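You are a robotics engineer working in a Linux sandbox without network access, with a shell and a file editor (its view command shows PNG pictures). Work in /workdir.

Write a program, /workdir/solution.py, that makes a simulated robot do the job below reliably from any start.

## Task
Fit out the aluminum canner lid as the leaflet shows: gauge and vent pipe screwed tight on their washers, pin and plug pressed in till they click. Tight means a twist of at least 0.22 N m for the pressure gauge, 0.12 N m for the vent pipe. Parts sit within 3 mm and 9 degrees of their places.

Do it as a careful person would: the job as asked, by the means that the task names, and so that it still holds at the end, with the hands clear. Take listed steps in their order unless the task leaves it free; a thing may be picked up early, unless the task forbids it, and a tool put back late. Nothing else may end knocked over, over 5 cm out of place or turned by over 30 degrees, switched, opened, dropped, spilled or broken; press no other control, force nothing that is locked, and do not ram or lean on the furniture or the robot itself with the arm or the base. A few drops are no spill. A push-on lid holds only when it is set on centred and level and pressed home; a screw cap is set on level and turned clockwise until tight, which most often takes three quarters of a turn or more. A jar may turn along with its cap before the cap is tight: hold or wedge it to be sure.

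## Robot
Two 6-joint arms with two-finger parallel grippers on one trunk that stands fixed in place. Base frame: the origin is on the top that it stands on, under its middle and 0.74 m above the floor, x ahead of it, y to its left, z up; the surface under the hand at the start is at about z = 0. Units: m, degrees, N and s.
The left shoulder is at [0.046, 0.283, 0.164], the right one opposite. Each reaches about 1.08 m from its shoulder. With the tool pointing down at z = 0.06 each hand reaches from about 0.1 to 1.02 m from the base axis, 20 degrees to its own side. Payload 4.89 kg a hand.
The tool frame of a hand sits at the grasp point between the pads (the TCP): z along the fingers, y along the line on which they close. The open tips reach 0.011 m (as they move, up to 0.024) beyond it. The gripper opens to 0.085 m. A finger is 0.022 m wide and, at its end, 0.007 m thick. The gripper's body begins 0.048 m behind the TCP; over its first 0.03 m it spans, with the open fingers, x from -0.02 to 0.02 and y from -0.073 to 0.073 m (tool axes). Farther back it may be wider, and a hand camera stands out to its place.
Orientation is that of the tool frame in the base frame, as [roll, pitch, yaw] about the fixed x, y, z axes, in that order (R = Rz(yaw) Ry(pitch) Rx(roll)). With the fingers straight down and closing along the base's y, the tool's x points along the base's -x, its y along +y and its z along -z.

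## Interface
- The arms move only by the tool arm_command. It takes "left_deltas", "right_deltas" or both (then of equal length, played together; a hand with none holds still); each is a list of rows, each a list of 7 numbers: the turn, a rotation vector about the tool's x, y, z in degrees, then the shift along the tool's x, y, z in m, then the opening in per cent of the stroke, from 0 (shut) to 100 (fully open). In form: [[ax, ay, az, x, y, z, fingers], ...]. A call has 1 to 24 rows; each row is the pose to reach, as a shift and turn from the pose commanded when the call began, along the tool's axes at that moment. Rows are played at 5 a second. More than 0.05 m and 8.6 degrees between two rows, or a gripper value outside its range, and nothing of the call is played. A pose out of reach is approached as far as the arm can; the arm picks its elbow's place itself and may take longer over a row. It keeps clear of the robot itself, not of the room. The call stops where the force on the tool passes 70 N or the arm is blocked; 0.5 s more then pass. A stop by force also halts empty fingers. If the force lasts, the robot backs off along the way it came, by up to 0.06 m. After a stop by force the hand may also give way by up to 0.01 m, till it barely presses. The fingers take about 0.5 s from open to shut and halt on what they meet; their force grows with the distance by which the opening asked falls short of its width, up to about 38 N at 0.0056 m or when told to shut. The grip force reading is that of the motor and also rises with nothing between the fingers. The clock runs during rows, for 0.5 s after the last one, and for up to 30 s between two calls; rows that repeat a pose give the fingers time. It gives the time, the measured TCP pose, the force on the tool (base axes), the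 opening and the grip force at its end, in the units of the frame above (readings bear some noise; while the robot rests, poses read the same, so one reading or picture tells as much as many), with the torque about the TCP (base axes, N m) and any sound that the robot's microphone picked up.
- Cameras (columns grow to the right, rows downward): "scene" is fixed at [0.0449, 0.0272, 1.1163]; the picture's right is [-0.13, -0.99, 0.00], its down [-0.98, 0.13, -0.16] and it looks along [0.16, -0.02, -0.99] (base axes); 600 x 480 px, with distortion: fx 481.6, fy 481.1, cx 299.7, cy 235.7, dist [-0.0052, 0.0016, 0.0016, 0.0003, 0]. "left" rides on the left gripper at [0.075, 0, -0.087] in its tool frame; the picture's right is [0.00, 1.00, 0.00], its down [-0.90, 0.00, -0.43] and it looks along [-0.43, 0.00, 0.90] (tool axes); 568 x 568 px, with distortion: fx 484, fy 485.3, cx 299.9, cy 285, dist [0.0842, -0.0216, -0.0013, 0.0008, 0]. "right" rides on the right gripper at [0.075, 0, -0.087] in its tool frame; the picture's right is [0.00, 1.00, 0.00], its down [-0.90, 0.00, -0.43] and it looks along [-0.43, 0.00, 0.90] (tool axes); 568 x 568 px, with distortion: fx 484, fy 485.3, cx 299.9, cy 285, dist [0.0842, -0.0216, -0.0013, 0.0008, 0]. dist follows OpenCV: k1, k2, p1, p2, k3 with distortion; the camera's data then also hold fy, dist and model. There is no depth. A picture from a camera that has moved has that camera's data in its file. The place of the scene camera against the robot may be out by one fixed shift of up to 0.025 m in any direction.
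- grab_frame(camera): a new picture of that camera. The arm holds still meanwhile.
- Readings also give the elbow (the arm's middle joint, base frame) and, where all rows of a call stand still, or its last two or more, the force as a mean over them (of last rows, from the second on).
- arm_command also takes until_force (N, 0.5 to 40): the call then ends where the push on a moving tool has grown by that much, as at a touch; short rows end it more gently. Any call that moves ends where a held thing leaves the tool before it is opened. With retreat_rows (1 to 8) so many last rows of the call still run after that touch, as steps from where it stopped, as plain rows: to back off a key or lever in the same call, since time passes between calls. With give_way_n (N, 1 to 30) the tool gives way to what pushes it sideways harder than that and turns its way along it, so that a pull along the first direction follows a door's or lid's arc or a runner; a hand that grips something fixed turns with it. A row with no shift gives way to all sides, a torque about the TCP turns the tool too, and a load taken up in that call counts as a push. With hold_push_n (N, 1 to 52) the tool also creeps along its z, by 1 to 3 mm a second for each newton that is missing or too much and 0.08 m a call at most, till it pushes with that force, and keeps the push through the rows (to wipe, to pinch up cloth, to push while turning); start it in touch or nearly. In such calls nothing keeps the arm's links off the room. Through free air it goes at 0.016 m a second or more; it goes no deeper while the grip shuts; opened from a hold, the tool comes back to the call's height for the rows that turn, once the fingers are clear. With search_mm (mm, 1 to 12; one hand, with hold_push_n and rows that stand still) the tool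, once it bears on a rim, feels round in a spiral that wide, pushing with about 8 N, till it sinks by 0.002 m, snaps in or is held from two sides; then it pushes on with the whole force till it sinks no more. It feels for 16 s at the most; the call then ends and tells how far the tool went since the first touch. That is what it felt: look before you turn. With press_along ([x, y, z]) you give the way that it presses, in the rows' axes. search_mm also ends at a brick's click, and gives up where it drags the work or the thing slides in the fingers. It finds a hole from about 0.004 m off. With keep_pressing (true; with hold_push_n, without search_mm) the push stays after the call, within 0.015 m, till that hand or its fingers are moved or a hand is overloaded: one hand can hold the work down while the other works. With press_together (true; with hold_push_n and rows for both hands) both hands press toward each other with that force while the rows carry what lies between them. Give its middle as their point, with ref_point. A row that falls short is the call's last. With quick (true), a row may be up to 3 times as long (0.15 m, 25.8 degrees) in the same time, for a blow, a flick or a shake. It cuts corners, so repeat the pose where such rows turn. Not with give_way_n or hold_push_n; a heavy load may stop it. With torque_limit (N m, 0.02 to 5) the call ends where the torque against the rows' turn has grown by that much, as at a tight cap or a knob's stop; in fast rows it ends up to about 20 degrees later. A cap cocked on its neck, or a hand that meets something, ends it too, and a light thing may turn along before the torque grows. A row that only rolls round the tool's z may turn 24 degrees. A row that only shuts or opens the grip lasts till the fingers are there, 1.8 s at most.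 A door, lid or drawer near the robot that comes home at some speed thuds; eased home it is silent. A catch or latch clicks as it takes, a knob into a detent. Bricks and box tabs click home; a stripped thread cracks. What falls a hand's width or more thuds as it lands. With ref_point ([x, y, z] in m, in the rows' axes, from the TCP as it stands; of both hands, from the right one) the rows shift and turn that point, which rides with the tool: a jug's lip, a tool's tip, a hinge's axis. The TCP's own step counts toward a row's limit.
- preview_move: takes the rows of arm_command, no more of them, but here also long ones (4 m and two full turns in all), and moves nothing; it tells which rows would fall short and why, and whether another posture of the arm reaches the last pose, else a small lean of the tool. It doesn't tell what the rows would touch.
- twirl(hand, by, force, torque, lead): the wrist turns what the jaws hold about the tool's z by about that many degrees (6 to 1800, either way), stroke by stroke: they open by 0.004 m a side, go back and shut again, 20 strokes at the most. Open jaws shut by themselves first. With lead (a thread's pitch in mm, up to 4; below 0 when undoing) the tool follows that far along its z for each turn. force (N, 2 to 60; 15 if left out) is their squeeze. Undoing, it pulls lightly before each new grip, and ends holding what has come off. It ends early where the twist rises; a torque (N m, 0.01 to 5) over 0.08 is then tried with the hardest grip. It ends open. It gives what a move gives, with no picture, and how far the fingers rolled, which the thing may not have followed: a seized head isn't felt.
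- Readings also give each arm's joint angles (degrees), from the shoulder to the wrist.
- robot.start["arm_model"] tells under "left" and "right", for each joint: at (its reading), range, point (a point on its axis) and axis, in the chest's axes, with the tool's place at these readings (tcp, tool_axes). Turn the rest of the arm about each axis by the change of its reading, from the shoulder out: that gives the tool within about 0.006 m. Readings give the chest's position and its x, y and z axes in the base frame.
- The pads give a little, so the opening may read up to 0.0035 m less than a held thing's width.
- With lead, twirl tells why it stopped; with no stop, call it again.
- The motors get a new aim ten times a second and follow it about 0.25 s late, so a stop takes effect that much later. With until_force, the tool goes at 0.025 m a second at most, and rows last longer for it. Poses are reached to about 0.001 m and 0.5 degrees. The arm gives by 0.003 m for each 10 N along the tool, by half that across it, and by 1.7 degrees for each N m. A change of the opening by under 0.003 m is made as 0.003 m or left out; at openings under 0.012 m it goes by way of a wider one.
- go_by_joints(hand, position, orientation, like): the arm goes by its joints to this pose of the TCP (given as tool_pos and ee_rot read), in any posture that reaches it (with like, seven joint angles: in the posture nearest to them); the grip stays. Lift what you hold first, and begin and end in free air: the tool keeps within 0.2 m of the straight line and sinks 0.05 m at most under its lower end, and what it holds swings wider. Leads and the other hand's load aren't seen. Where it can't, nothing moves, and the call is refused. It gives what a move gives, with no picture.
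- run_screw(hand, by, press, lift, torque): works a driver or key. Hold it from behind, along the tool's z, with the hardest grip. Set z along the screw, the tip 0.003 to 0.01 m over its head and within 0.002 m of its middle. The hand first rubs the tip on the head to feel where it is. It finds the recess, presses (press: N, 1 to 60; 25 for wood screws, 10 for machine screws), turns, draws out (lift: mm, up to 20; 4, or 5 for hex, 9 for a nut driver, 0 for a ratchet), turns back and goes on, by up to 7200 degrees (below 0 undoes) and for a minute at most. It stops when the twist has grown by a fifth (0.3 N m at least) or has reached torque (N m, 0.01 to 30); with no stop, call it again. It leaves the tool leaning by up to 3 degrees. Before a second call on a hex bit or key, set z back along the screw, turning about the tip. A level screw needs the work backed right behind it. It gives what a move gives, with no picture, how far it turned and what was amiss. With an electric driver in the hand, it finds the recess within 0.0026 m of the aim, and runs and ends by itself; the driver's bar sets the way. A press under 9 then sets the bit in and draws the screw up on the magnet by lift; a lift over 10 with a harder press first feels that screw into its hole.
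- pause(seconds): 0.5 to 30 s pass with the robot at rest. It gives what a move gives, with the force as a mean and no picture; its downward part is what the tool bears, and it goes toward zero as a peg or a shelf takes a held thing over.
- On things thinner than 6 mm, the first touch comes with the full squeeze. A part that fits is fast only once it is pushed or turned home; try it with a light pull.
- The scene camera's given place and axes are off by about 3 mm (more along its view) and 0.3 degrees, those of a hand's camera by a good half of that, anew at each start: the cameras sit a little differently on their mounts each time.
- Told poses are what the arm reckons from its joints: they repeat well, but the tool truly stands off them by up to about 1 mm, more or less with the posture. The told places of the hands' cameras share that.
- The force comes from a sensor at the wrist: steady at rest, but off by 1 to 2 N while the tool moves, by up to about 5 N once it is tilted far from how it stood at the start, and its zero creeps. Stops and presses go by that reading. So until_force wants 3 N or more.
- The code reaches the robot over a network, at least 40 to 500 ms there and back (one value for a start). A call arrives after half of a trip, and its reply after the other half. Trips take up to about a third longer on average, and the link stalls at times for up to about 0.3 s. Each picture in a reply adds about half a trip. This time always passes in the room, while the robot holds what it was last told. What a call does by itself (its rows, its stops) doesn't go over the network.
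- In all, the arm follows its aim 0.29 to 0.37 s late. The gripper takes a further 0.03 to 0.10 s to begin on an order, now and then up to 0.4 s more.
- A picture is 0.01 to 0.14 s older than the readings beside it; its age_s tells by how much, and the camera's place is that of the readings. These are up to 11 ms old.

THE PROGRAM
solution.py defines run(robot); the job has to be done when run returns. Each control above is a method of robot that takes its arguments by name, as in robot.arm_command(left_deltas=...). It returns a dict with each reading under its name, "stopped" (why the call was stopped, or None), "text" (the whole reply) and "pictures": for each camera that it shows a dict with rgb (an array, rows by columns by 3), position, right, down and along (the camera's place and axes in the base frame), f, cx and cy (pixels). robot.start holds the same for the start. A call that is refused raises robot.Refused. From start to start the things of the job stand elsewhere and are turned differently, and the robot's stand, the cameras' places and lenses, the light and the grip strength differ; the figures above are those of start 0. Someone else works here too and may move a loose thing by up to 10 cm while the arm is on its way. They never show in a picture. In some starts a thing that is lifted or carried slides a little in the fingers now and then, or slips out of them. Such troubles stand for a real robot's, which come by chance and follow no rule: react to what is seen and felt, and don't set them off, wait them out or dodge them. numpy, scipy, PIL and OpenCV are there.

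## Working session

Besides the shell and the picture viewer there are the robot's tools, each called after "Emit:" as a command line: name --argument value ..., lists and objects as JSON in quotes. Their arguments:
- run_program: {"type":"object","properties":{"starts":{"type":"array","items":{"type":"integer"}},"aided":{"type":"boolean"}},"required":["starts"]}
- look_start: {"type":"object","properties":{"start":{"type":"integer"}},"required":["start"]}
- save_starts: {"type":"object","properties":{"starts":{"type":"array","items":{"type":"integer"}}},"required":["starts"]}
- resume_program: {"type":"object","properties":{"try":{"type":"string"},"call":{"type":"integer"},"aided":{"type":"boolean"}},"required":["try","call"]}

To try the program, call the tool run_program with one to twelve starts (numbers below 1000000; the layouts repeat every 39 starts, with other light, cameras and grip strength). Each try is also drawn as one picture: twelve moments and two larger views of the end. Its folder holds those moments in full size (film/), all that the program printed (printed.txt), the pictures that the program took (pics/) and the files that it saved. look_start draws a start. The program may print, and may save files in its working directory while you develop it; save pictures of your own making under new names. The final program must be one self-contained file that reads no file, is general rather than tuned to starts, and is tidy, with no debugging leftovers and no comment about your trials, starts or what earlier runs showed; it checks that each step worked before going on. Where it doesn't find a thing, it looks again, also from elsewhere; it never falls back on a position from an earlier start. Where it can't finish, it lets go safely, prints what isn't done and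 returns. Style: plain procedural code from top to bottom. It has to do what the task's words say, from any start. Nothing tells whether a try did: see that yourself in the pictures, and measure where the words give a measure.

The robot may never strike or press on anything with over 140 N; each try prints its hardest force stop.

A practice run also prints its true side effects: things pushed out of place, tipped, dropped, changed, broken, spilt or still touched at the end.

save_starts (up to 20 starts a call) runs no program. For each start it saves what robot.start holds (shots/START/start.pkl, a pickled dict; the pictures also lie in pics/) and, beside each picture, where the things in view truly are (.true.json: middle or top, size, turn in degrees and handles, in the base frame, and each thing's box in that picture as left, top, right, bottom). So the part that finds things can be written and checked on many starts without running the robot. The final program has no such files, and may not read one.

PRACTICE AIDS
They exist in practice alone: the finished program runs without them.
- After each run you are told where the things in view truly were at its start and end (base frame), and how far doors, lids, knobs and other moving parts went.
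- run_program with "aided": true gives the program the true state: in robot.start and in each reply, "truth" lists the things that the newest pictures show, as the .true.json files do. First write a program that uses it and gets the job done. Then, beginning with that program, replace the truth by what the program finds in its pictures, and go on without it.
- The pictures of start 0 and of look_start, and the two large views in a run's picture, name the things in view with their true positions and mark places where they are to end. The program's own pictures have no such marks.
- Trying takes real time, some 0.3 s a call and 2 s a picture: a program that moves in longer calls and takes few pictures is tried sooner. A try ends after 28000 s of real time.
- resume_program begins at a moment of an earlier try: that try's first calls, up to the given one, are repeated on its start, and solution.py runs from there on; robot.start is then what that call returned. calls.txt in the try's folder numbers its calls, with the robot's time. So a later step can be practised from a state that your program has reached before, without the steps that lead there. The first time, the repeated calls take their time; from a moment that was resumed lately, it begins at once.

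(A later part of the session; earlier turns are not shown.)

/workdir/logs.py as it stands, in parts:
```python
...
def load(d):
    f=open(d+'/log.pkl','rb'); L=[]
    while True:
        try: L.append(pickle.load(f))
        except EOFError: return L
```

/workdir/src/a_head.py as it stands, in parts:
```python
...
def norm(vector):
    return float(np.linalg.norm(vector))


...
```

```bash
cd /workdir; cat devkit.py logs.py mock.py e6.py mont.py crop.py; ls runs; head -c 2500 tab.txt
```

```text
import pickle as _pk, time as _tm
class _Rec:
    def __init__(s,r): s._r=r; s.start=r.start; s.Refused=r.Refused; s._f=open('log.pkl','wb'); _pk.dump(('start',{},r.start),s._f); s.n=0; s.truth={}; s._t(r.start)
    def _t(s,r):
        s.last_truth=r.get('truth') or []
        for t in s.last_truth: s.truth[t['name']]=t
    def __getattr__(s,n):
        f=getattr(s._r,n)
        def g(**k):
            r=f(**k); _pk.dump((n,k,r),s._f); s._f.flush(); s._t(r); s.n+=1
            return r
        return g
np.set_printoptions(precision=4,suppress=True,linewidth=170)
import pickle
def load(d):
    f=open(d+'/log.pkl','rb'); L=[]
    while True:
        try: L.append(pickle.load(f))
        except EOFError: return L
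import pickle,json,sys,numpy as np
from scipy.spatial.transform import Rotation
class Mock:
    class Refused(Exception): pass
    def __init__(s,G,start):
        s.G=G; s.start=pickle.load(open(f'/workdir/shots/{start}/start.pkl','rb')); s.r=dict(s.start); s.rows=0; s.pics=0
        T={}
        for c in ['scene','left','right']:
            for t in json.load(open(f'/workdir/shots/{start}/pics/000_{c}.true.json'))['things']: T[(t['name'],tuple(t['centre']))]=t
        s.start['truth']=s.r['truth']=list(T.values())
    def arm_command(s,**k):
        s.r=dict(s.r); s.r['stopped']=None
        for h in ('left','right'):
            if h+'_deltas' in k:
                rows=np.array(k[h+'_deltas']); s.rows+=len(rows)
                a=np.vstack([np.zeros(7),rows]); Rs=Rotation.from_rotvec(a[:,:3],degrees=True)
                assert np.linalg.norm(np.diff(a[:,3:6],axis=0),axis=1).max()<0.05 and np.degrees((Rs[:-1].inv()*Rs[1:]).magnitude()).max()<8.6
                p=np.array(s.r[h+'_tool_pos']); R=Rotation.from_euler('xyz',s.r[h+'_ee_rot'],degrees=True)
                p=p+R.apply(rows[-1,3:6]); R=R*Rs[-1]
                s.r[h+'_tool_pos']=p; s.r[h+'_ee_rot']=R.as_euler('xyz',degrees=True)
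                s.r[h+'_joint angles']=np.insert(s.G['inverse'](h,p,R.as_matrix())[0],2,0); s.r[h+'_grip_width']=rows[-1,6]*0.00085
        return s.r
    def grab_frame(s,camera): s.pics+=1; return dict(truth=s.start['truth'],pictures={})
if __name__=='__main__':
    import time,os
    src=open('solution.py').read(); os.chdir('/tmp')
    for st in map(int,sys.argv[1:]):
        G={}; exec(src,G); m=Mock(G,st); t=time.time(); G['run'](m); print('start',st,'rows',m.rows,'pics',m.pics,'cpu',round(time.time()-t,1))
def load_balls(h): return None
def clutter_height(): return 0.085
def known_solids():
    t=cell['robot'].truth.get('leaflet')
    if t is None: return [box((np.array([0.72,0,0.135]),np.eye(3)),0.4,0.9,0.27)]
    c=(np.array(t['centre']),turn('z',t['yaw']+90)@turn('y',-54))
    return [box(compose(c,(np.array([0,0,-0.04]),np.eye(3))),0.33,0.43,0.09)]
def view(c,dist,yaw,lean):
    R=tool_axes(yaw,lean); return np.array(c)-dist*R@CAMERA_AXES[:,2]-R@CAMERA_PLACE,R
def look(hands,c,dist,leans):
    best=None
    for h in hands:
        for lean in leans:
            V=[view(c,dist,y,lean) for y in range(-180,180,20)]
            q=inverse(h,[v[0] for v in V],[v[1] for v in V]); g=clearance(h,q,0.085,known_solids())
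            for v,qq,gg in zip(V,q,g):
                if gg>0.015:
                    cost=np.abs(qq-joints_of(h)).max()+3*abs(lean-leans[0])
                    if best is None or cost<best[0]: best=(cost,h,v)
    if best is None: print('no view',c); return
    travel(best[1],best[2]); cell['robot'].grab_frame(camera=best[1])
def run(robot):
    robot=_Rec(robot); cell.update(robot=robot,now=robot.start,opening={h:STROKE for h in HANDS},held={h:None for h in HANDS}); read_arms(robot.start)
    for h in HANDS:
        p,R=pose_of(h); glide(h,(np.r_[p[0]-0.03,p[1],max(p[2]+0.03,0.36)],R),0.04)
    seen=[]
    for h in HANDS:
        s=mirror(h)[1]
        for c,yaw,lean in [((0.47,0.40),0,-10),((0.45,0.02),0,-10),((0.17,0.14),-90,-15),((0.12,-0.28),-90,10)]:
            try:
                v=view([c[0],c[1]*s,0],0.46,yaw*s,lean); travel(h,v); robot.grab_frame(camera=h); seen+=robot.last_truth
            except Setback as e: print(h,c,e,inverse(h,*v),clearance(h,inverse(h,*v),0.085,known_solids()))
        if h=='right': break
    T={}
    for t in seen: T[(t['name'],tuple(t['centre']))]=t
    print(sorted(k[0] for k in T))
    for t in sorted(T.values(),key=lambda t:t['centre'][1]):
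        try:
            if t['name']=='leaflet': continue
            if t['name']=='aluminum lid':
                travel('right',(np.r_[t['centre'][:2],0.135],tool_axes(-90)))
                q=joints_of('right')
                for r in (-135,-45,45,135):
                    travel_to_joints('right',np.r_[q[:5],r]); robot.grab_frame(camera='right')
            else: look(HANDS,t['centre'],0.24 if 'block' in t['name'] else 0.19+t['foot_top_z'][1],(0,-15,15))
        except Setback as e: print(t['name'],e)
import sys,cv2,numpy as np
# mont.py out cols scale rot files...
out,cols,sc,rot=sys.argv[1],int(sys.argv[2]),float(sys.argv[3]),int(sys.argv[4])
ims=[]
for f in sys.argv[5:]:
    a=cv2.imread(f)
    if rot: a=a[::-1,::-1].copy()
    a=cv2.resize(a,None,fx=sc,fy=sc,interpolation=cv2.INTER_CUBIC if sc>1 else cv2.INTER_AREA)
    cv2.putText(a,f.split('/')[-1][:-4],(3,14),0,0.5,(0,255,255),1)
    ims.append(a)
H=max(a.shape[0] for a in ims);W=max(a.shape[1] for a in ims)
rows=(len(ims)+cols-1)//cols
M=np.zeros((rows*H,cols*W,3),np.uint8)
for i,a in enumerate(ims): M[i//cols*H:i//cols*H+a.shape[0],i%cols*W:i%cols*W+a.shape[1]]=a
cv2.imwrite(out,M)
import sys,cv2,numpy as np
# crop.py out cols half scale files
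out,cols,hf,sc=sys.argv[1],int(sys.argv[2]),int(sys.argv[3]),float(sys.argv[4])
ims=[]
for f in sys.argv[5:]:
    a=cv2.imread(f)[285-hf:285+hf,300-hf:300+hf][::-1,::-1].copy()
    a=cv2.resize(a,None,fx=sc,fy=sc,interpolation=cv2.INTER_CUBIC)
    cv2.putText(a,f.split('/')[-1][:-4],(3,14),0,0.5,(0,255,255),1); ims.append(a)
H,W=ims[0].shape[:2]
M=np.zeros(((len(ims)+cols-1)//cols*H,cols*W,3),np.uint8)
for i,a in enumerate(ims): M[i//cols*H:i//cols*H+H,i%cols*W:i%cols*W+W]=a
cv2.imwrite(out,M)
002_start1
004_start0
005_start4
006_start1
007_start29
008_start29
009_start14
009_start17
010_start14
010_start16
010_start17
010_start2
010_start23
010_start28
010_start30
010_start34
010_start35
010_start38
010_start4
010_start5
== 0 cam [0.0449 0.0272 1.1163] 481.6 (480, 600, 3) L [0.5068, 0.2396, 0.3228] R [0.5344, -0.1695, 0.2701] chest [0.0001, -0.0002, 0.164] 484.0 (568, 568, 3)
    aluminum lid [0.312, -0.088, 0.016] [0.334, 0.27, 0.032] -80.0 0
    blue washer [0.278, -0.335, 0.028] [0.02, 0.019, 0.003] -99.0 0
    fitting block [0.29, 0.15, 0.009] [0.06, 0.17, 0.018] -90.0 0
    leaflet [0.598, -0.065, 0.133] [0.42, 0.193, 0.265] -91.0 0
    lock pin [0.433, 0.206, 0.009] [0.017, 0.017, 0.025] 133.0 90
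    pressure gauge [0.212, 0.384, 0.012] [0.055, 0.023, 0.081] -151.0 90
    red washer [0.33, -0.343, 0.028] [0.026, 0.025, 0.003] -99.0 0
    safety plug [0.246, -0.526, 0.01] [0.022, 0.022, 0.02] 140.0 0
    vent pipe [0.033, 0.17, 0.009] [0.02, 0.017, 0.049] -10.0 90
    washer block [0.278, -0.335, 0.013] [0.06, 0.17, 0.026] -99.0 0
    weight regulator [0.25, -0.435, 0.024] [0.038, 0.038, 0.047] -168.0 0
    weight ring [0.117, 0.142, 0.005] [0.04, 0.04, 0.01] -11.0 0
    weight ring [0.369, 0.325, 0.005] [0.04, 0.04, 0.01] -53.0 0
== 1 cam [ 0.0464 -1.1244  0.9592] 646.3 (480, 600, 3) L [0.5918, 0.3788, 0.3255] R [0.5363, -0.1641, 0.357] chest [-0.0, -0.0001, 0.1639] 484.0 (568, 568, 3)
    aluminum lid [0.347, -0.029, 0.016] [0.334, 0.27, 0.032] 171.0 0
    blue washer [0.301, -0.337, 0.028] [0.02, 0.019, 0.003] -61.0 0
    fitting block [0.34, 0.2, 0.009] [0.06, 0.17, 0.018] -90.0 0
    leaflet [0.68, -0.051, 0.133] [0.42, 0.193, 0.265] -85.0 0
    lock pin [0.463, 0.196, 0.009] [0.017, 0.017, 0.025] -65.0 90
    pressure gauge [0.284, 0.3, 0.012] [0.055, 0.023, 0.081] -19.0 90
    red washer [0.347, -0.312, 0.028] [0.026, 0.025, 0.003] -61.0 0
    safety plug [0.328, -0.471, 0.01] [0.022, 0.022, 0.02] -159.0 0
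    vent pipe [0.51, 0.206, 0.009] [0.02, 0.017, 0.049] -30.0 90
    weight regulator [0.212, -0.232, 0.024] [0.038, 0.038, 0.047] 7.0 0
    weight ring [0.176, 0.26, 0.005] [0.04, 0.04, 0.01] -41.0 0
    weight ring [0.538, 0.336, 0.005] [0.04, 0.04, 0.01] -38.0 0
== 2 cam [0.0469 0.6712 0.9088] 523.4 (480, 600, 3) L [0.4296, 0.5238, 0.2732] R [0.474, 0.023, 0.2604] chest [-0.0001, -0.0001, 0.164] 484.0 (568, 568, 3)
    aluminum lid [0.284, 0.02, 0.016] [0.334, 0.27, 0.032] -91.0 0
    blue washer [0.312, -0.294, 0.028] [0.02, 0.019, 0.003] -86.0 0
    leaflet [0.583, -0.021, 0.133] [0.42, 0.193, 0.265] -93.0 0
    lock pin [0.174, 0.394, 0.009] [0.017, 0.017, 0.025] -103.0 90
    red washer [0.364, -0.291, 0.028] [0.026, 0.025, 0.003] -86.0 0
    safety pl
```

```bash
cd /workdir; ls runs/010_start17 runs/010_start17/pics; python3 mont.py v/a.png 4 0.7 1 $(ls runs/010_start17/pics/*_left.png runs/010_start17/pics/*_right.png | sort | sed -n 3,10p); python3 mont.py v/b.png 4 0.7 1 $(ls runs/010_start17/pics/*_left.png runs/010_start17/pics/*_right.png | sort | sed -n 11,26p); ls runs/004_start0 runs/004_start0/pics | head -40
```

```text
runs/010_start17:
calls.txt
film
film.png
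log.pkl
pics
printed.txt
solution.py

runs/010_start17/pics:
000_left.json
000_left.png
000_right.json
000_right.png
000_scene.json
000_scene.png
007_left.json
007_left.png
010_left.json
010_left.png
012_left.json
012_left.png
015_left.json
015_left.png
023_right.json
023_right.png
026_right.json
026_right.png
028_right.json
028_right.png
031_right.json
031_right.png
035_right.json
035_right.png
037_right.json
037_right.png
039_right.json
039_right.png
042_right.json
042_right.png
044_right.json
044_right.png
050_right.json
050_right.png
052_right.json
052_right.png
055_right.json
055_right.png
057_right.json
057_right.png
060_right.json
060_right.png
062_right.json
062_right.png
065_right.json
065_right.png
067_right.json
067_right.png
070_right.json
070_right.png
072_right.json
072_right.png
runs/004_start0:
all.pkl
all.png
calls.txt
film
film.png
p00.pkl
p00.png
p01.pkl
p01.png
p02.pkl
p02.png
p10.pkl
p10.png
p11.pkl
p11.png
p12.pkl
p12.png
p20.pkl
p20.png
p21.pkl
p21.png
p22.pkl
p22.png
pics
printed.txt
solution.py

runs/004_start0/pics:
000_left.json
000_left.png
000_right.json
000_right.png
000_scene.json
000_scene.png
003_right.json
003_right.png
006_right.json
006_right.png
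008_right.json
```

View /workdir/v/a.png

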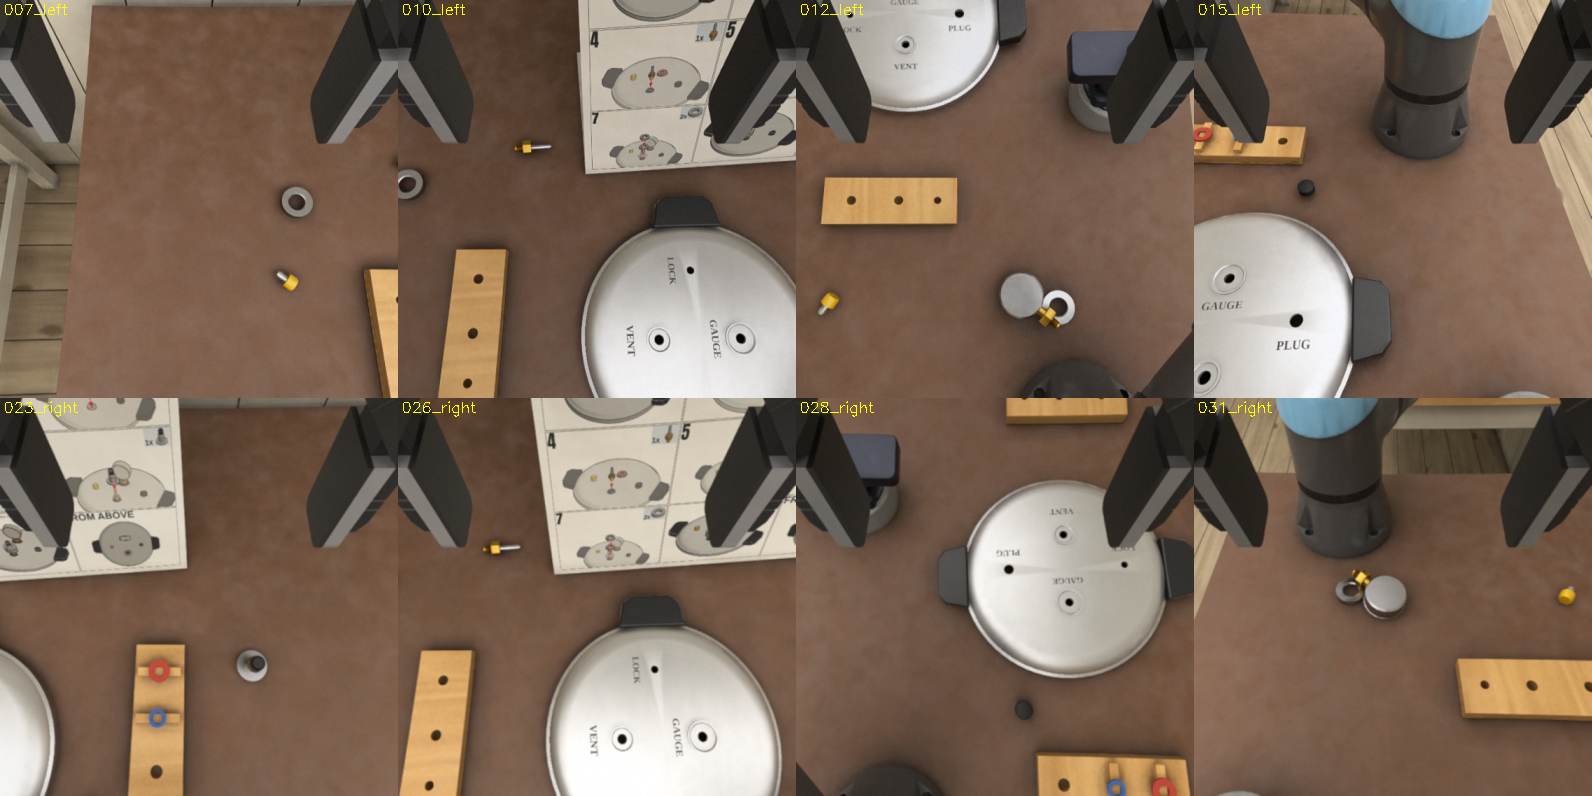

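View /workdir/v/b.png

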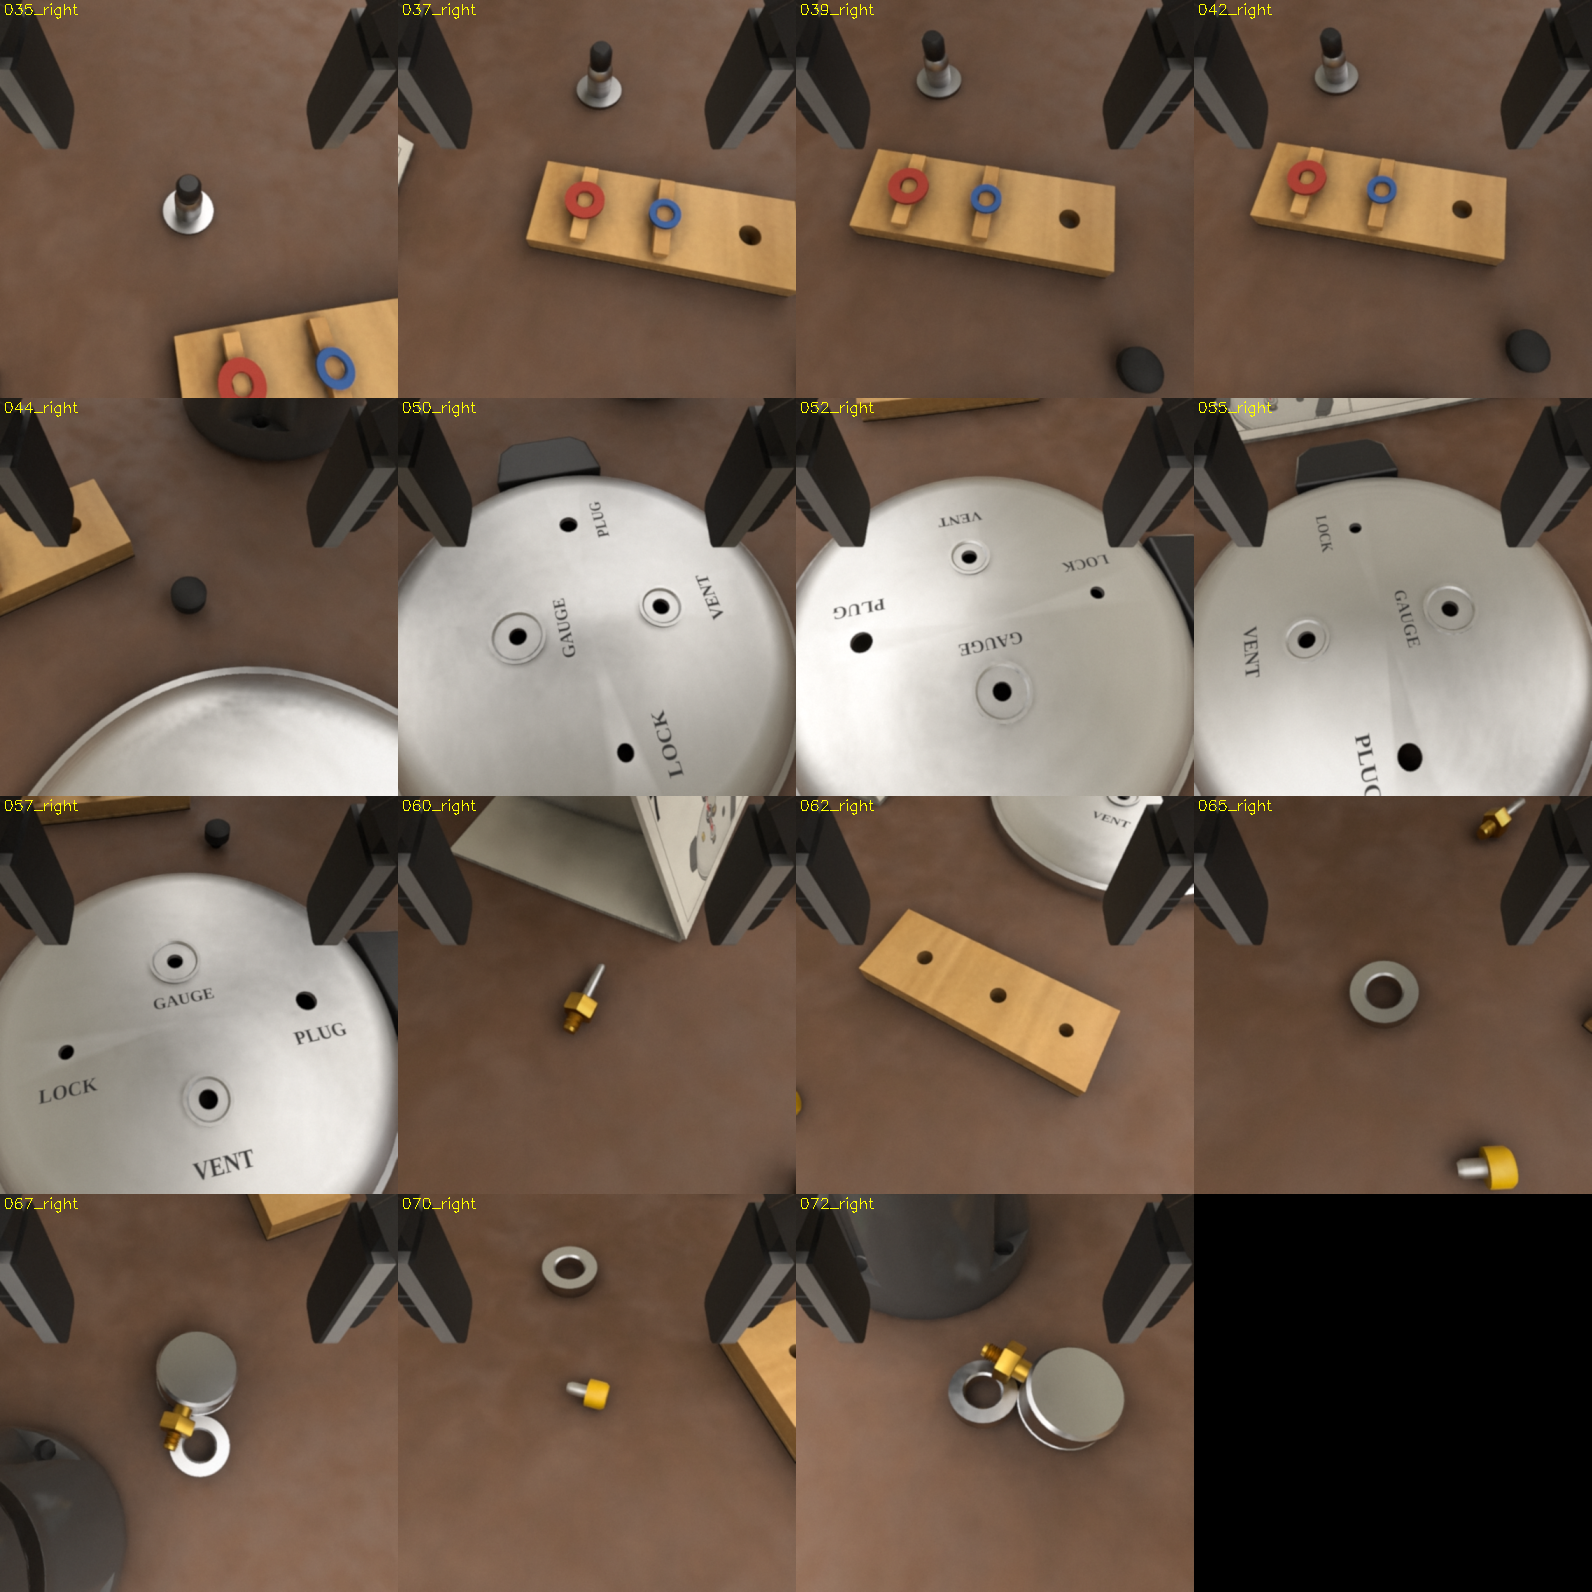

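```bash
cd /workdir; python3 mont.py v/a.png 3 1.0 1 runs/004_start0/p00.png runs/004_start0/p01.png runs/004_start0/p02.png runs/004_start0/p10.png runs/004_start0/p11.png runs/004_start0/p12.png runs/004_start0/p20.png runs/004_start0/p21.png runs/004_start0/p22.png; python3 - <<'E'
import logs,json
L=logs.load('runs/010_start17')
for n,k,r in L[:9]:
    print(n,list(r.keys()))
for t in L[0][2]['truth']: print(t)
print(L[7][2]['pictures']['left'].keys())
print(L[6][2]['text'])
E
```

```text
start ['stopped', 'text', 'time', 'left_tool_pos', 'left_ee_rot', 'left_ft_force', 'left_ft_torque', 'left_grip_width', 'left_gripper_force', 'left_joint angles', 'left_elbow', 'right_tool_pos', 'right_ee_rot', 'right_ft_force', 'right_ft_torque', 'right_grip_width', 'right_gripper_force', 'right_joint angles', 'right_elbow', 'chest position', 'chest axes', 'truth', 'pictures', 'arm_model']
arm_command ['stopped', 'text', 'time', 'left_tool_pos', 'left_ee_rot', 'left_ft_force', 'left_ft_torque', 'left_grip_width', 'left_gripper_force', 'left_joint angles', 'left_elbow', 'right_tool_pos', 'right_ee_rot', 'right_ft_force', 'right_ft_torque', 'right_grip_width', 'right_gripper_force', 'right_joint angles', 'right_elbow', "left joints allow a turn about the tool's z of", 'chest position', 'chest axes', 'truth', 'pictures']
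arm_command ['stopped', 'text', 'time', 'left_tool_pos', 'left_ee_rot', 'left_ft_force', 'left_ft_torque', 'left_grip_width', 'left_gripper_force', 'left_joint angles', 'left_elbow', 'right_tool_pos', 'right_ee_rot', 'right_ft_force', 'right_ft_torque', 'right_grip_width', 'right_gripper_force', 'right_joint angles', 'right_elbow', "right joints allow a turn about the tool's z of", 'chest position', 'chest axes', 'truth', 'pictures']
arm_command ['stopped', 'text', 'time', 'left_tool_pos', 'left_ee_rot', 'left_ft_force', 'left_ft_torque', 'left_grip_width', 'left_gripper_force', 'left_joint angles', 'left_elbow', 'right_tool_pos', 'right_ee_rot', 'right_ft_force', 'right_ft_torque', 'right_grip_width', 'right_gripper_force', 'right_joint angles', 'right_elbow', "right joints allow a turn about the tool's z of", 'chest position', 'chest axes', 'truth', 'pictures']
arm_command ['stopped', 'text', 'time', 'left_tool_pos', 'left_ee_rot', 'left_ft_force', 'left_ft_torque', 'left_grip_width', 'left_gripper_force', 'left_joint angles', 'left_elbow', 'right_tool_pos', 'right_ee_rot', 'right_ft_force', 'right_ft_torque', 'right_grip_width', 'right_gripper_force', 'right_joint angles', 'right_elbow', "right joints allow a turn about the tool's z of", 'chest position', 'chest axes', 'truth', 'pictures']
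arm_command ['stopped', 'text', 'time', 'left_tool_pos', 'left_ee_rot', 'left_ft_force', 'left_ft_torque', 'left_grip_width', 'left_gripper_force', 'left_joint angles', 'left_elbow', 'right_tool_pos', 'right_ee_rot', 'right_ft_force', 'right_ft_torque', 'right_grip_width', 'right_gripper_force', 'right_joint angles', 'right_elbow', "left joints allow a turn about the tool's z of", 'chest position', 'chest axes', 'truth', 'pictures']
grab_frame ['stopped', 'text', 'taken', 'truth', 'pictures']
arm_command ['stopped', 'text', 'time', 'left_tool_pos', 'left_ee_rot', 'left_ft_force', 'left_ft_torque', 'left_grip_width', 'left_gripper_force', 'left_joint angles', 'left_elbow', 'right_tool_pos', 'right_ee_rot', 'right_ft_force', 'right_ft_torque', 'right_grip_width', 'right_gripper_force', 'right_joint angles', 'right_elbow', "left joints allow a turn about the tool's z of", 'chest position', 'chest axes', 'truth', 'pictures']
grab_frame ['stopped', 'text', 'taken', 'truth', 'pictures']
{'name': 'aluminum lid', 'centre': [0.278, -0.11, 0.016], 'size': [0.334, 0.27, 0.032], 'yaw': -178.0, 'tilt': 0, 'foot_top_z': [0.0, 0.032]}
{'name': 'red washer', 'centre': [0.371, -0.364, 0.028], 'size': [0.026, 0.025, 0.003], 'yaw': -90.0, 'tilt': 0, 'foot_top_z': [0.026, 0.029]}
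{'name': 'blue washer', 'centre': [0.319, -0.363, 0.028], 'size': [0.02, 0.019, 0.003], 'yaw': -90.0, 'tilt': 0, 'foot_top_z': [0.026, 0.029]}
{'name': 'weight regulator', 'centre': [0.38, -0.479, 0.024], 'size': [0.038, 0.038, 0.047], 'yaw': -42.0, 'tilt': 0, 'foot_top_z': [0.0, 0.047]}
{'name': 'weight ring', 'centre': [0.461, 0.256, 0.005], 'size': [0.04, 0.04, 0.01], 'yaw': -11.0, 'tilt': 0, 'foot_top_z': [0.0, 0.01]}
{'name': 'weight ring', 'centre': [0.077, 0.283, 0.005], 'size': [0.04, 0.04, 0.01], 'yaw': -37.0, 'tilt': 0, 'foot_top_z': [0.0, 0.01]}
{'name': 'pressure gauge', 'centre': [0.112, 0.277, 0.017], 'size': [0.055, 0.023, 0.081], 'yaw': 51.0, 'tilt': 98, 'foot_top_z': [0.0, 0.034]}
{'name': 'vent pipe', 'centre': [0.515, 0.094, 0.009], 'size': [0.02, 0.017, 0.049], 'yaw': 5.0, 'tilt': 90, 'foot_top_z': [0.0, 0.017]}
{'name': 'lock pin', 'centre': [0.362, 0.278, 0.009], 'size': [0.017, 0.017, 0.025], 'yaw': 54.0, 'tilt': 90, 'foot_top_z': [0.0, 0.017]}
{'name': 'washer block', 'centre': [0.319, -0.363, 0.013], 'size': [0.06, 0.17, 0.026], 'yaw': -90.0, 'tilt': 0, 'foot_top_z': [0.0, 0.026]}
{'name': 'fitting block', 'centre': [0.29, 0.15, 0.009], 'size': [0.06, 0.17, 0.018], 'yaw': -90.0, 'tilt': 0, 'foot_top_z': [0.0, 0.018]}
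{'name': 'leaflet', 'centre': [0.591, -0.18, 0.133], 'size': [0.42, 0.193, 0.265], 'yaw': -86.0, 'tilt': 0, 'foot_top_z': [0.0, 0.265]}Traceback (most recent call last):
  File "<stdin>", line 6, in <module>
KeyError: 'left'
```

View /workdir/v/a.png

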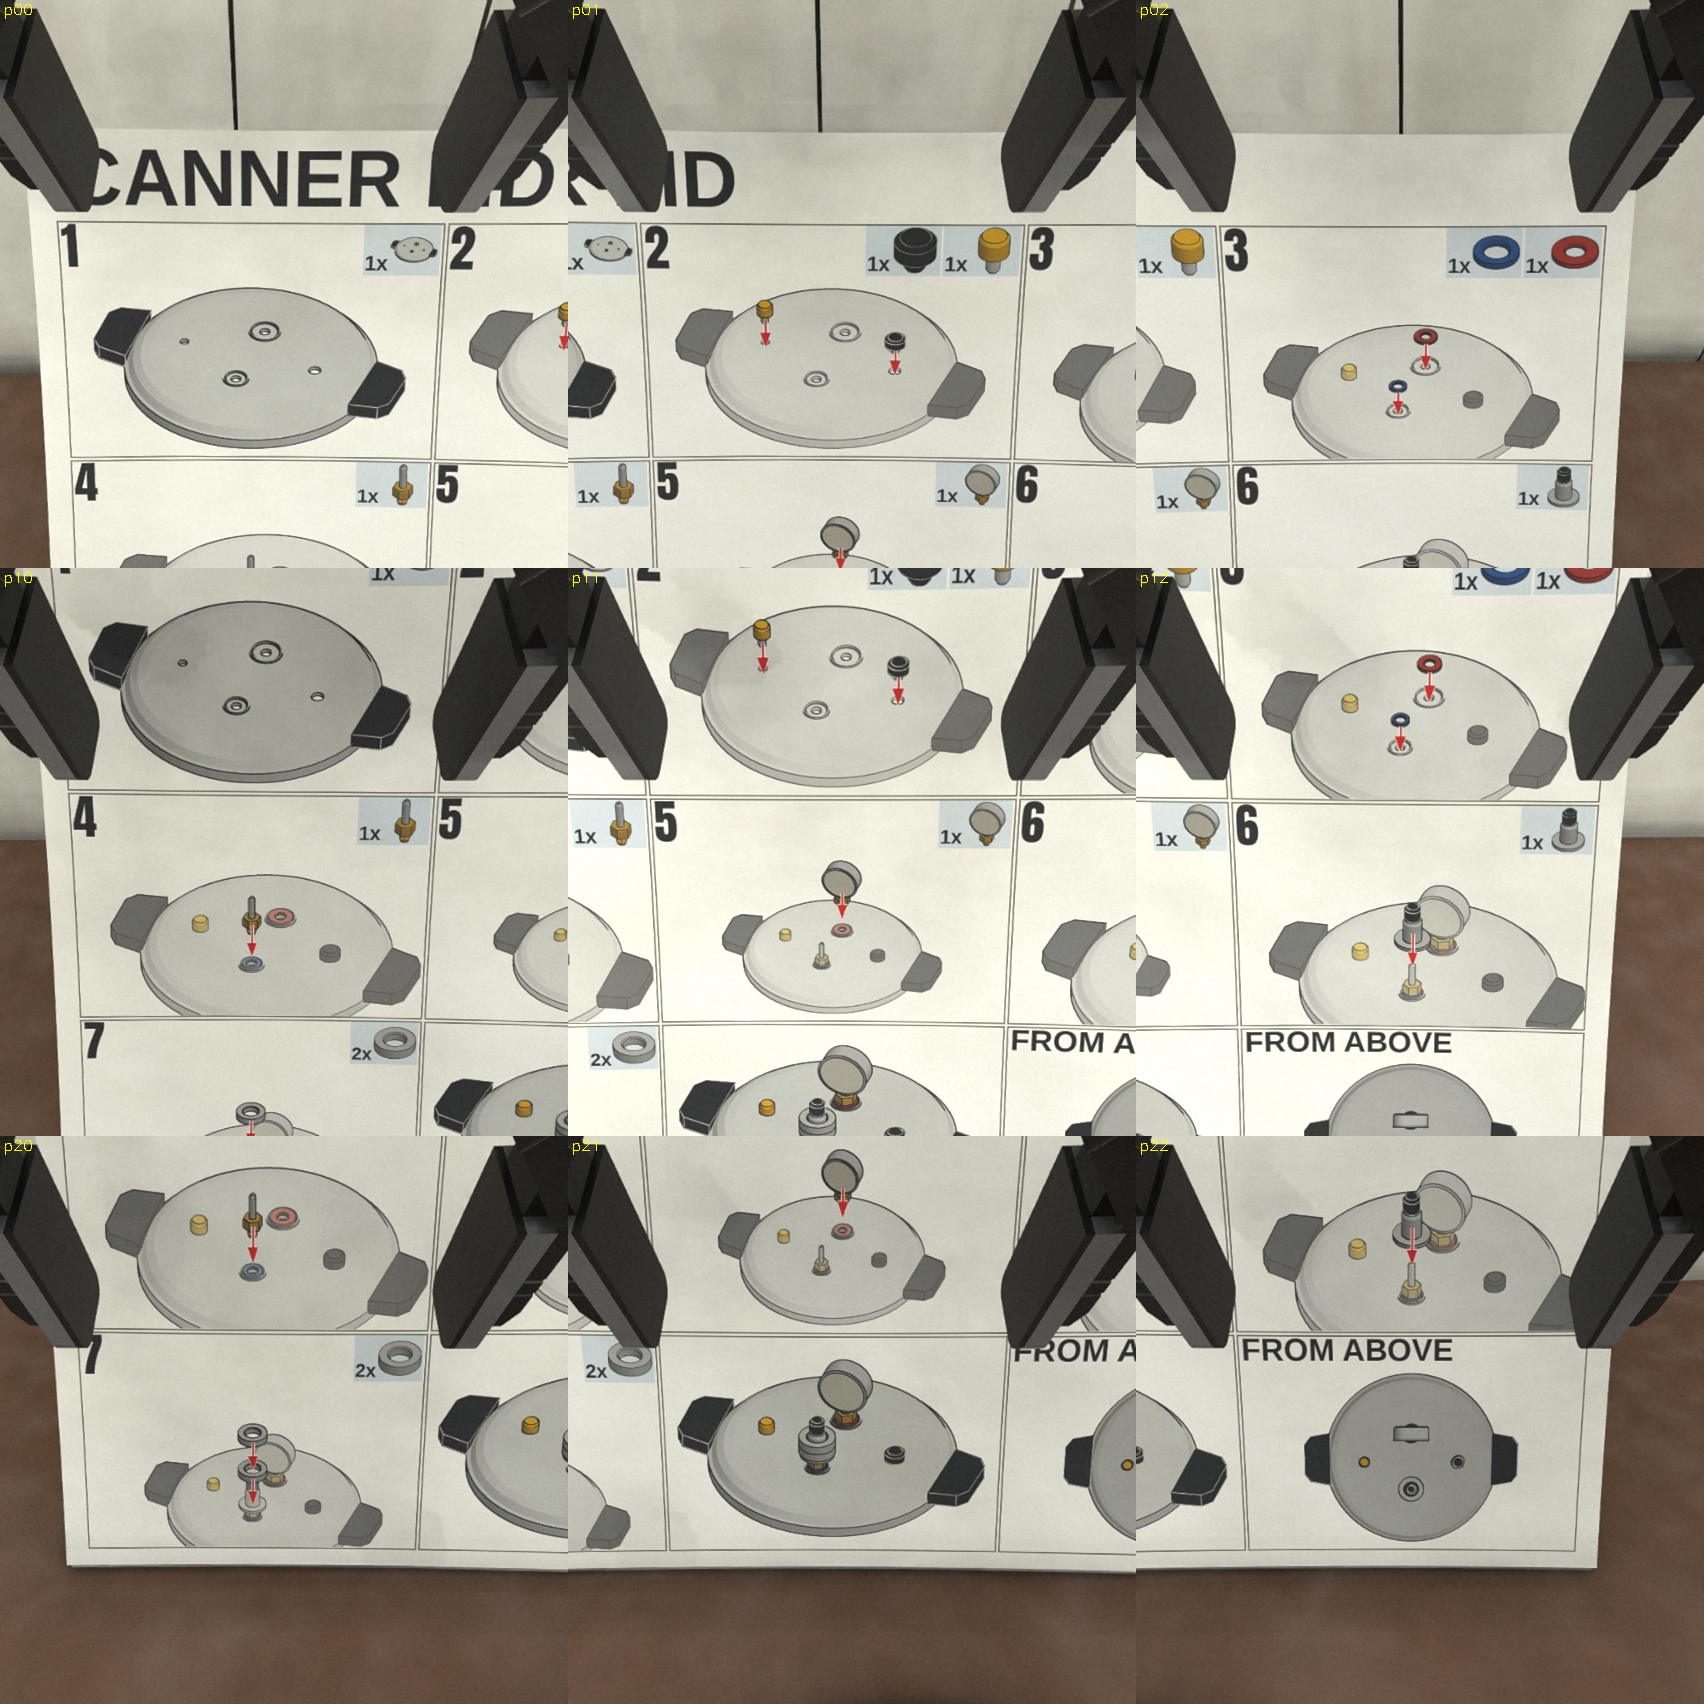

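```bash
cd /workdir; cat > data.py <<'E'
import pickle,glob,json,numpy as np,cv2,logs,os
from scipy.spatial.transform import Rotation
def frames(d):
    L=logs.load(d); now=L[0][2]; out=[]
    for i,(n,k,r) in enumerate(L):
        if n=='grab_frame':
            h=k['camera']
            if h=='scene': continue
            pic=r['pictures'].get(h) if r['pictures'] else None
            out.append(dict(i=i,hand=h,now=now,pic=pic,truth=r.get('truth'),dir=d,reply=r))
        elif n!='preview_move': now=r
    return L[0][2],out
E
python3 - <<'E'
import data,logs
s,F=data.frames('runs/010_start17')
print(F[0]['reply']['pictures'].keys(), F[0]['reply']['text'][:600], F[0]['reply']['taken'])
L=logs.load('runs/010_start17'); print(L[7][0],L[7][1]); print(L[8][0],L[8][1].keys());print(L[9][0],L[9][1].keys())
print([ (i,n) for i,(n,k,r) in enumerate(L) if n=='grab_frame'][:5])
print({k:v for k,v in list(F[0]['reply']['pictures'].values())[0].items() if k!='rgb'})
print(L[3][2]['text'])
E
```

```text
dict_keys(['left']) taken 
arm_command {'left_deltas': [[-0.11696265831402322, -0.1595476436369289, -0.06929442947289717, -0.00809599842669173, -0.017449933950760554, -0.0030715639961715335, 100.0], [-0.14330429172666115, -0.32606940580088, -0.07719549327713081, -0.015176881517346308, -0.03581158643398075, -0.005624258266272941, 100.0], [-0.15192619095874152, -0.5820393869678954, -0.08745090499261836, -0.02631151651898722, -0.07367197654252755, -0.009559773296536622, 100.0], [-0.1216777565771545, -0.7404282400654769, -0.09227189055901022, -0.03343771725318728, -0.11261723853620387, -0.012024604882448053, 100.0], [-0.07242951722803367, -0.8085276861150267, -0.09361278140925067, -0.03662294503229535, -0.15213930528572273, -0.013115871438384441, 100.0], [-0.020217888739275155, -0.7946299262473635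, -0.09305931771053948, -0.03597913131568231, -0.19180333951447562, -0.012926137322197828, 100.0], [0.022068291681415223, -0.7074422113970955, -0.09189098688825117, -0.03164772027738083, -0.23121203687557007, -0.011542376010950983, 100.0], [0.04416461275524271, -0.5558077043294334, -0.0911351029300925, -0.02379384191627415, -0.2700150536163407, -0.009047180872651828, 100.0], [0.037985315155341114, -0.34843018407461207, -0.09160983985511614, -0.012597060393126358, -0.30791124030105177, -0.005518200765996295, 100.0], [-0.0027522082941042166, -0.09379641552293518, -0.09396010519467766, 0.0017502110099968937, -0.3446286187948034, -0.0010295317623426614, 100.0], [-0.037609629323523096, 0.04863244872364452, -0.09599907560893192, 0.010040192300433348, -0.3624644140859902, 0.0015516861088672451, 100.0], [-0.0828069550697229, 0.1999139226860122, -0.09868548619611314, 0.019046152102957847, -0.37992742021031645, 0.004347887202391654, 100.0], [-0.0828069550697229, 0.1999139226860122, -0.09868548619611314, 0.019046152102957847, -0.37992742021031645, 0.004347887202391654, 100.0]]}
grab_frame dict_keys(['camera'])
arm_command dict_keys(['left_deltas'])
[(6, 'grab_frame'), (8, 'grab_frame'), (10, 'grab_frame'), (12, 'grab_frame'), (18, 'grab_frame')]
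{'position': array([0.3471, 0.401 , 0.4434]), 'right': array([ 2.2e-03,  1.0e+00, -8.0e-04]), 'down': array([ 0.9628, -0.0019,  0.2703]), 'along': array([ 0.2703, -0.0014, -0.9628]), 'f': 484.0, 'cx': 299.9, 'cy': 285.0, 'fy': 485.3, 'dist': array([ 0.0842, -0.0216, -0.0013,  0.0008,  0.    ]), 'model': 'radial', 'age_s': 0.049}
time: 8.0
left_tool_pos: [0.4729, 0.2486, 0.3772]
left_ee_rot: [179.9, 0.2, -180.0]
left_ft_force: [-0.1, 0.0, 0.1]
left_ft_torque: [0.0, -0.03, 0.0]
left_grip_width: 0.0852
left_gripper_force: 0.0
left_joint angles: [5.2, -8.8, 0.0, 93.6, 85.1, 90.1, 5.2]
left_elbow: [-0.005, 0.4189, 0.584]
right_tool_pos: [-0.1595, -0.8564, 0.2973]
right_ee_rot: [-180.0, 0.1, 103.5]
right_ft_force: [0.5, 0.1, -0.6]
right_ft_torque: [-0.04, 0.07, -0.01]
right_grip_width: 0.0852
right_gripper_force: 0.0
right_joint angles: [-132.7, -2.6, 0.0, 99.8, 97.2, 89.9, -56.2]
right_elbow: [0.0778, -0.4101, 0.5889]
right joints allow a turn about the tool's z of: [230.0, -120.0]
chest position: [0.0, 0.0001, 0.164]
chest axes: [[1.0, 0.0, 0.0], [0.0, 1.0, 0.0], [0.0, 0.0, 1.0]]
```

```bash
cd /workdir; cat > t7.py <<'E'
import data,glob,sys,numpy as np,cv2
def proj(pic,P):
    R=np.stack([pic['right'],pic['down'],pic['along']],1); q=(np.array(P)-pic['position'])@R
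    x=q[:2]/q[2]; r2=x@x; d=pic['dist']; x=x*(1+d[0]*r2+d[1]*r2*r2)
    return x*[pic['f'],pic['fy']]+[pic['cx'],pic['cy']],q[2]
names=['lock pin','safety plug','vent pipe','pressure gauge','weight regulator','weight ring','red washer','blue washer']
rows=[]
for d in sorted(glob.glob('runs/010_*')):
    s,F=data.frames(d); row=[]
    for n in names:
        best=None
        for f in F:
            for t in f['truth']:
                if t['name']==n:
                    u,z=proj(f['pic'],t['centre']); c=np.linalg.norm(u-[300,285])+z*1000
                    if best is None or c<best[0]: best=(c,f,u,z)
        c,f,u,z=best; hw=(0.05 if 'gauge' in n else 0.032)/z*484
        M=np.array([[-hw/90,0,u[0]+hw],[0,-hw/90,u[1]+hw]])
        im=cv2.warpAffine(f['pic']['rgb'][...,::-1],M,(180,180),flags=cv2.WARP_INVERSE_MAP|cv2.INTER_CUBIC)
        cv2.putText(im,d.split('start')[1],(2,12),0,0.45,(0,255,255),1); row.append(im)
    rows.append(np.hstack(row))
cv2.imwrite('v/a.png',np.vstack(rows))
E
python3 t7.py
```

```text
(no output)
```

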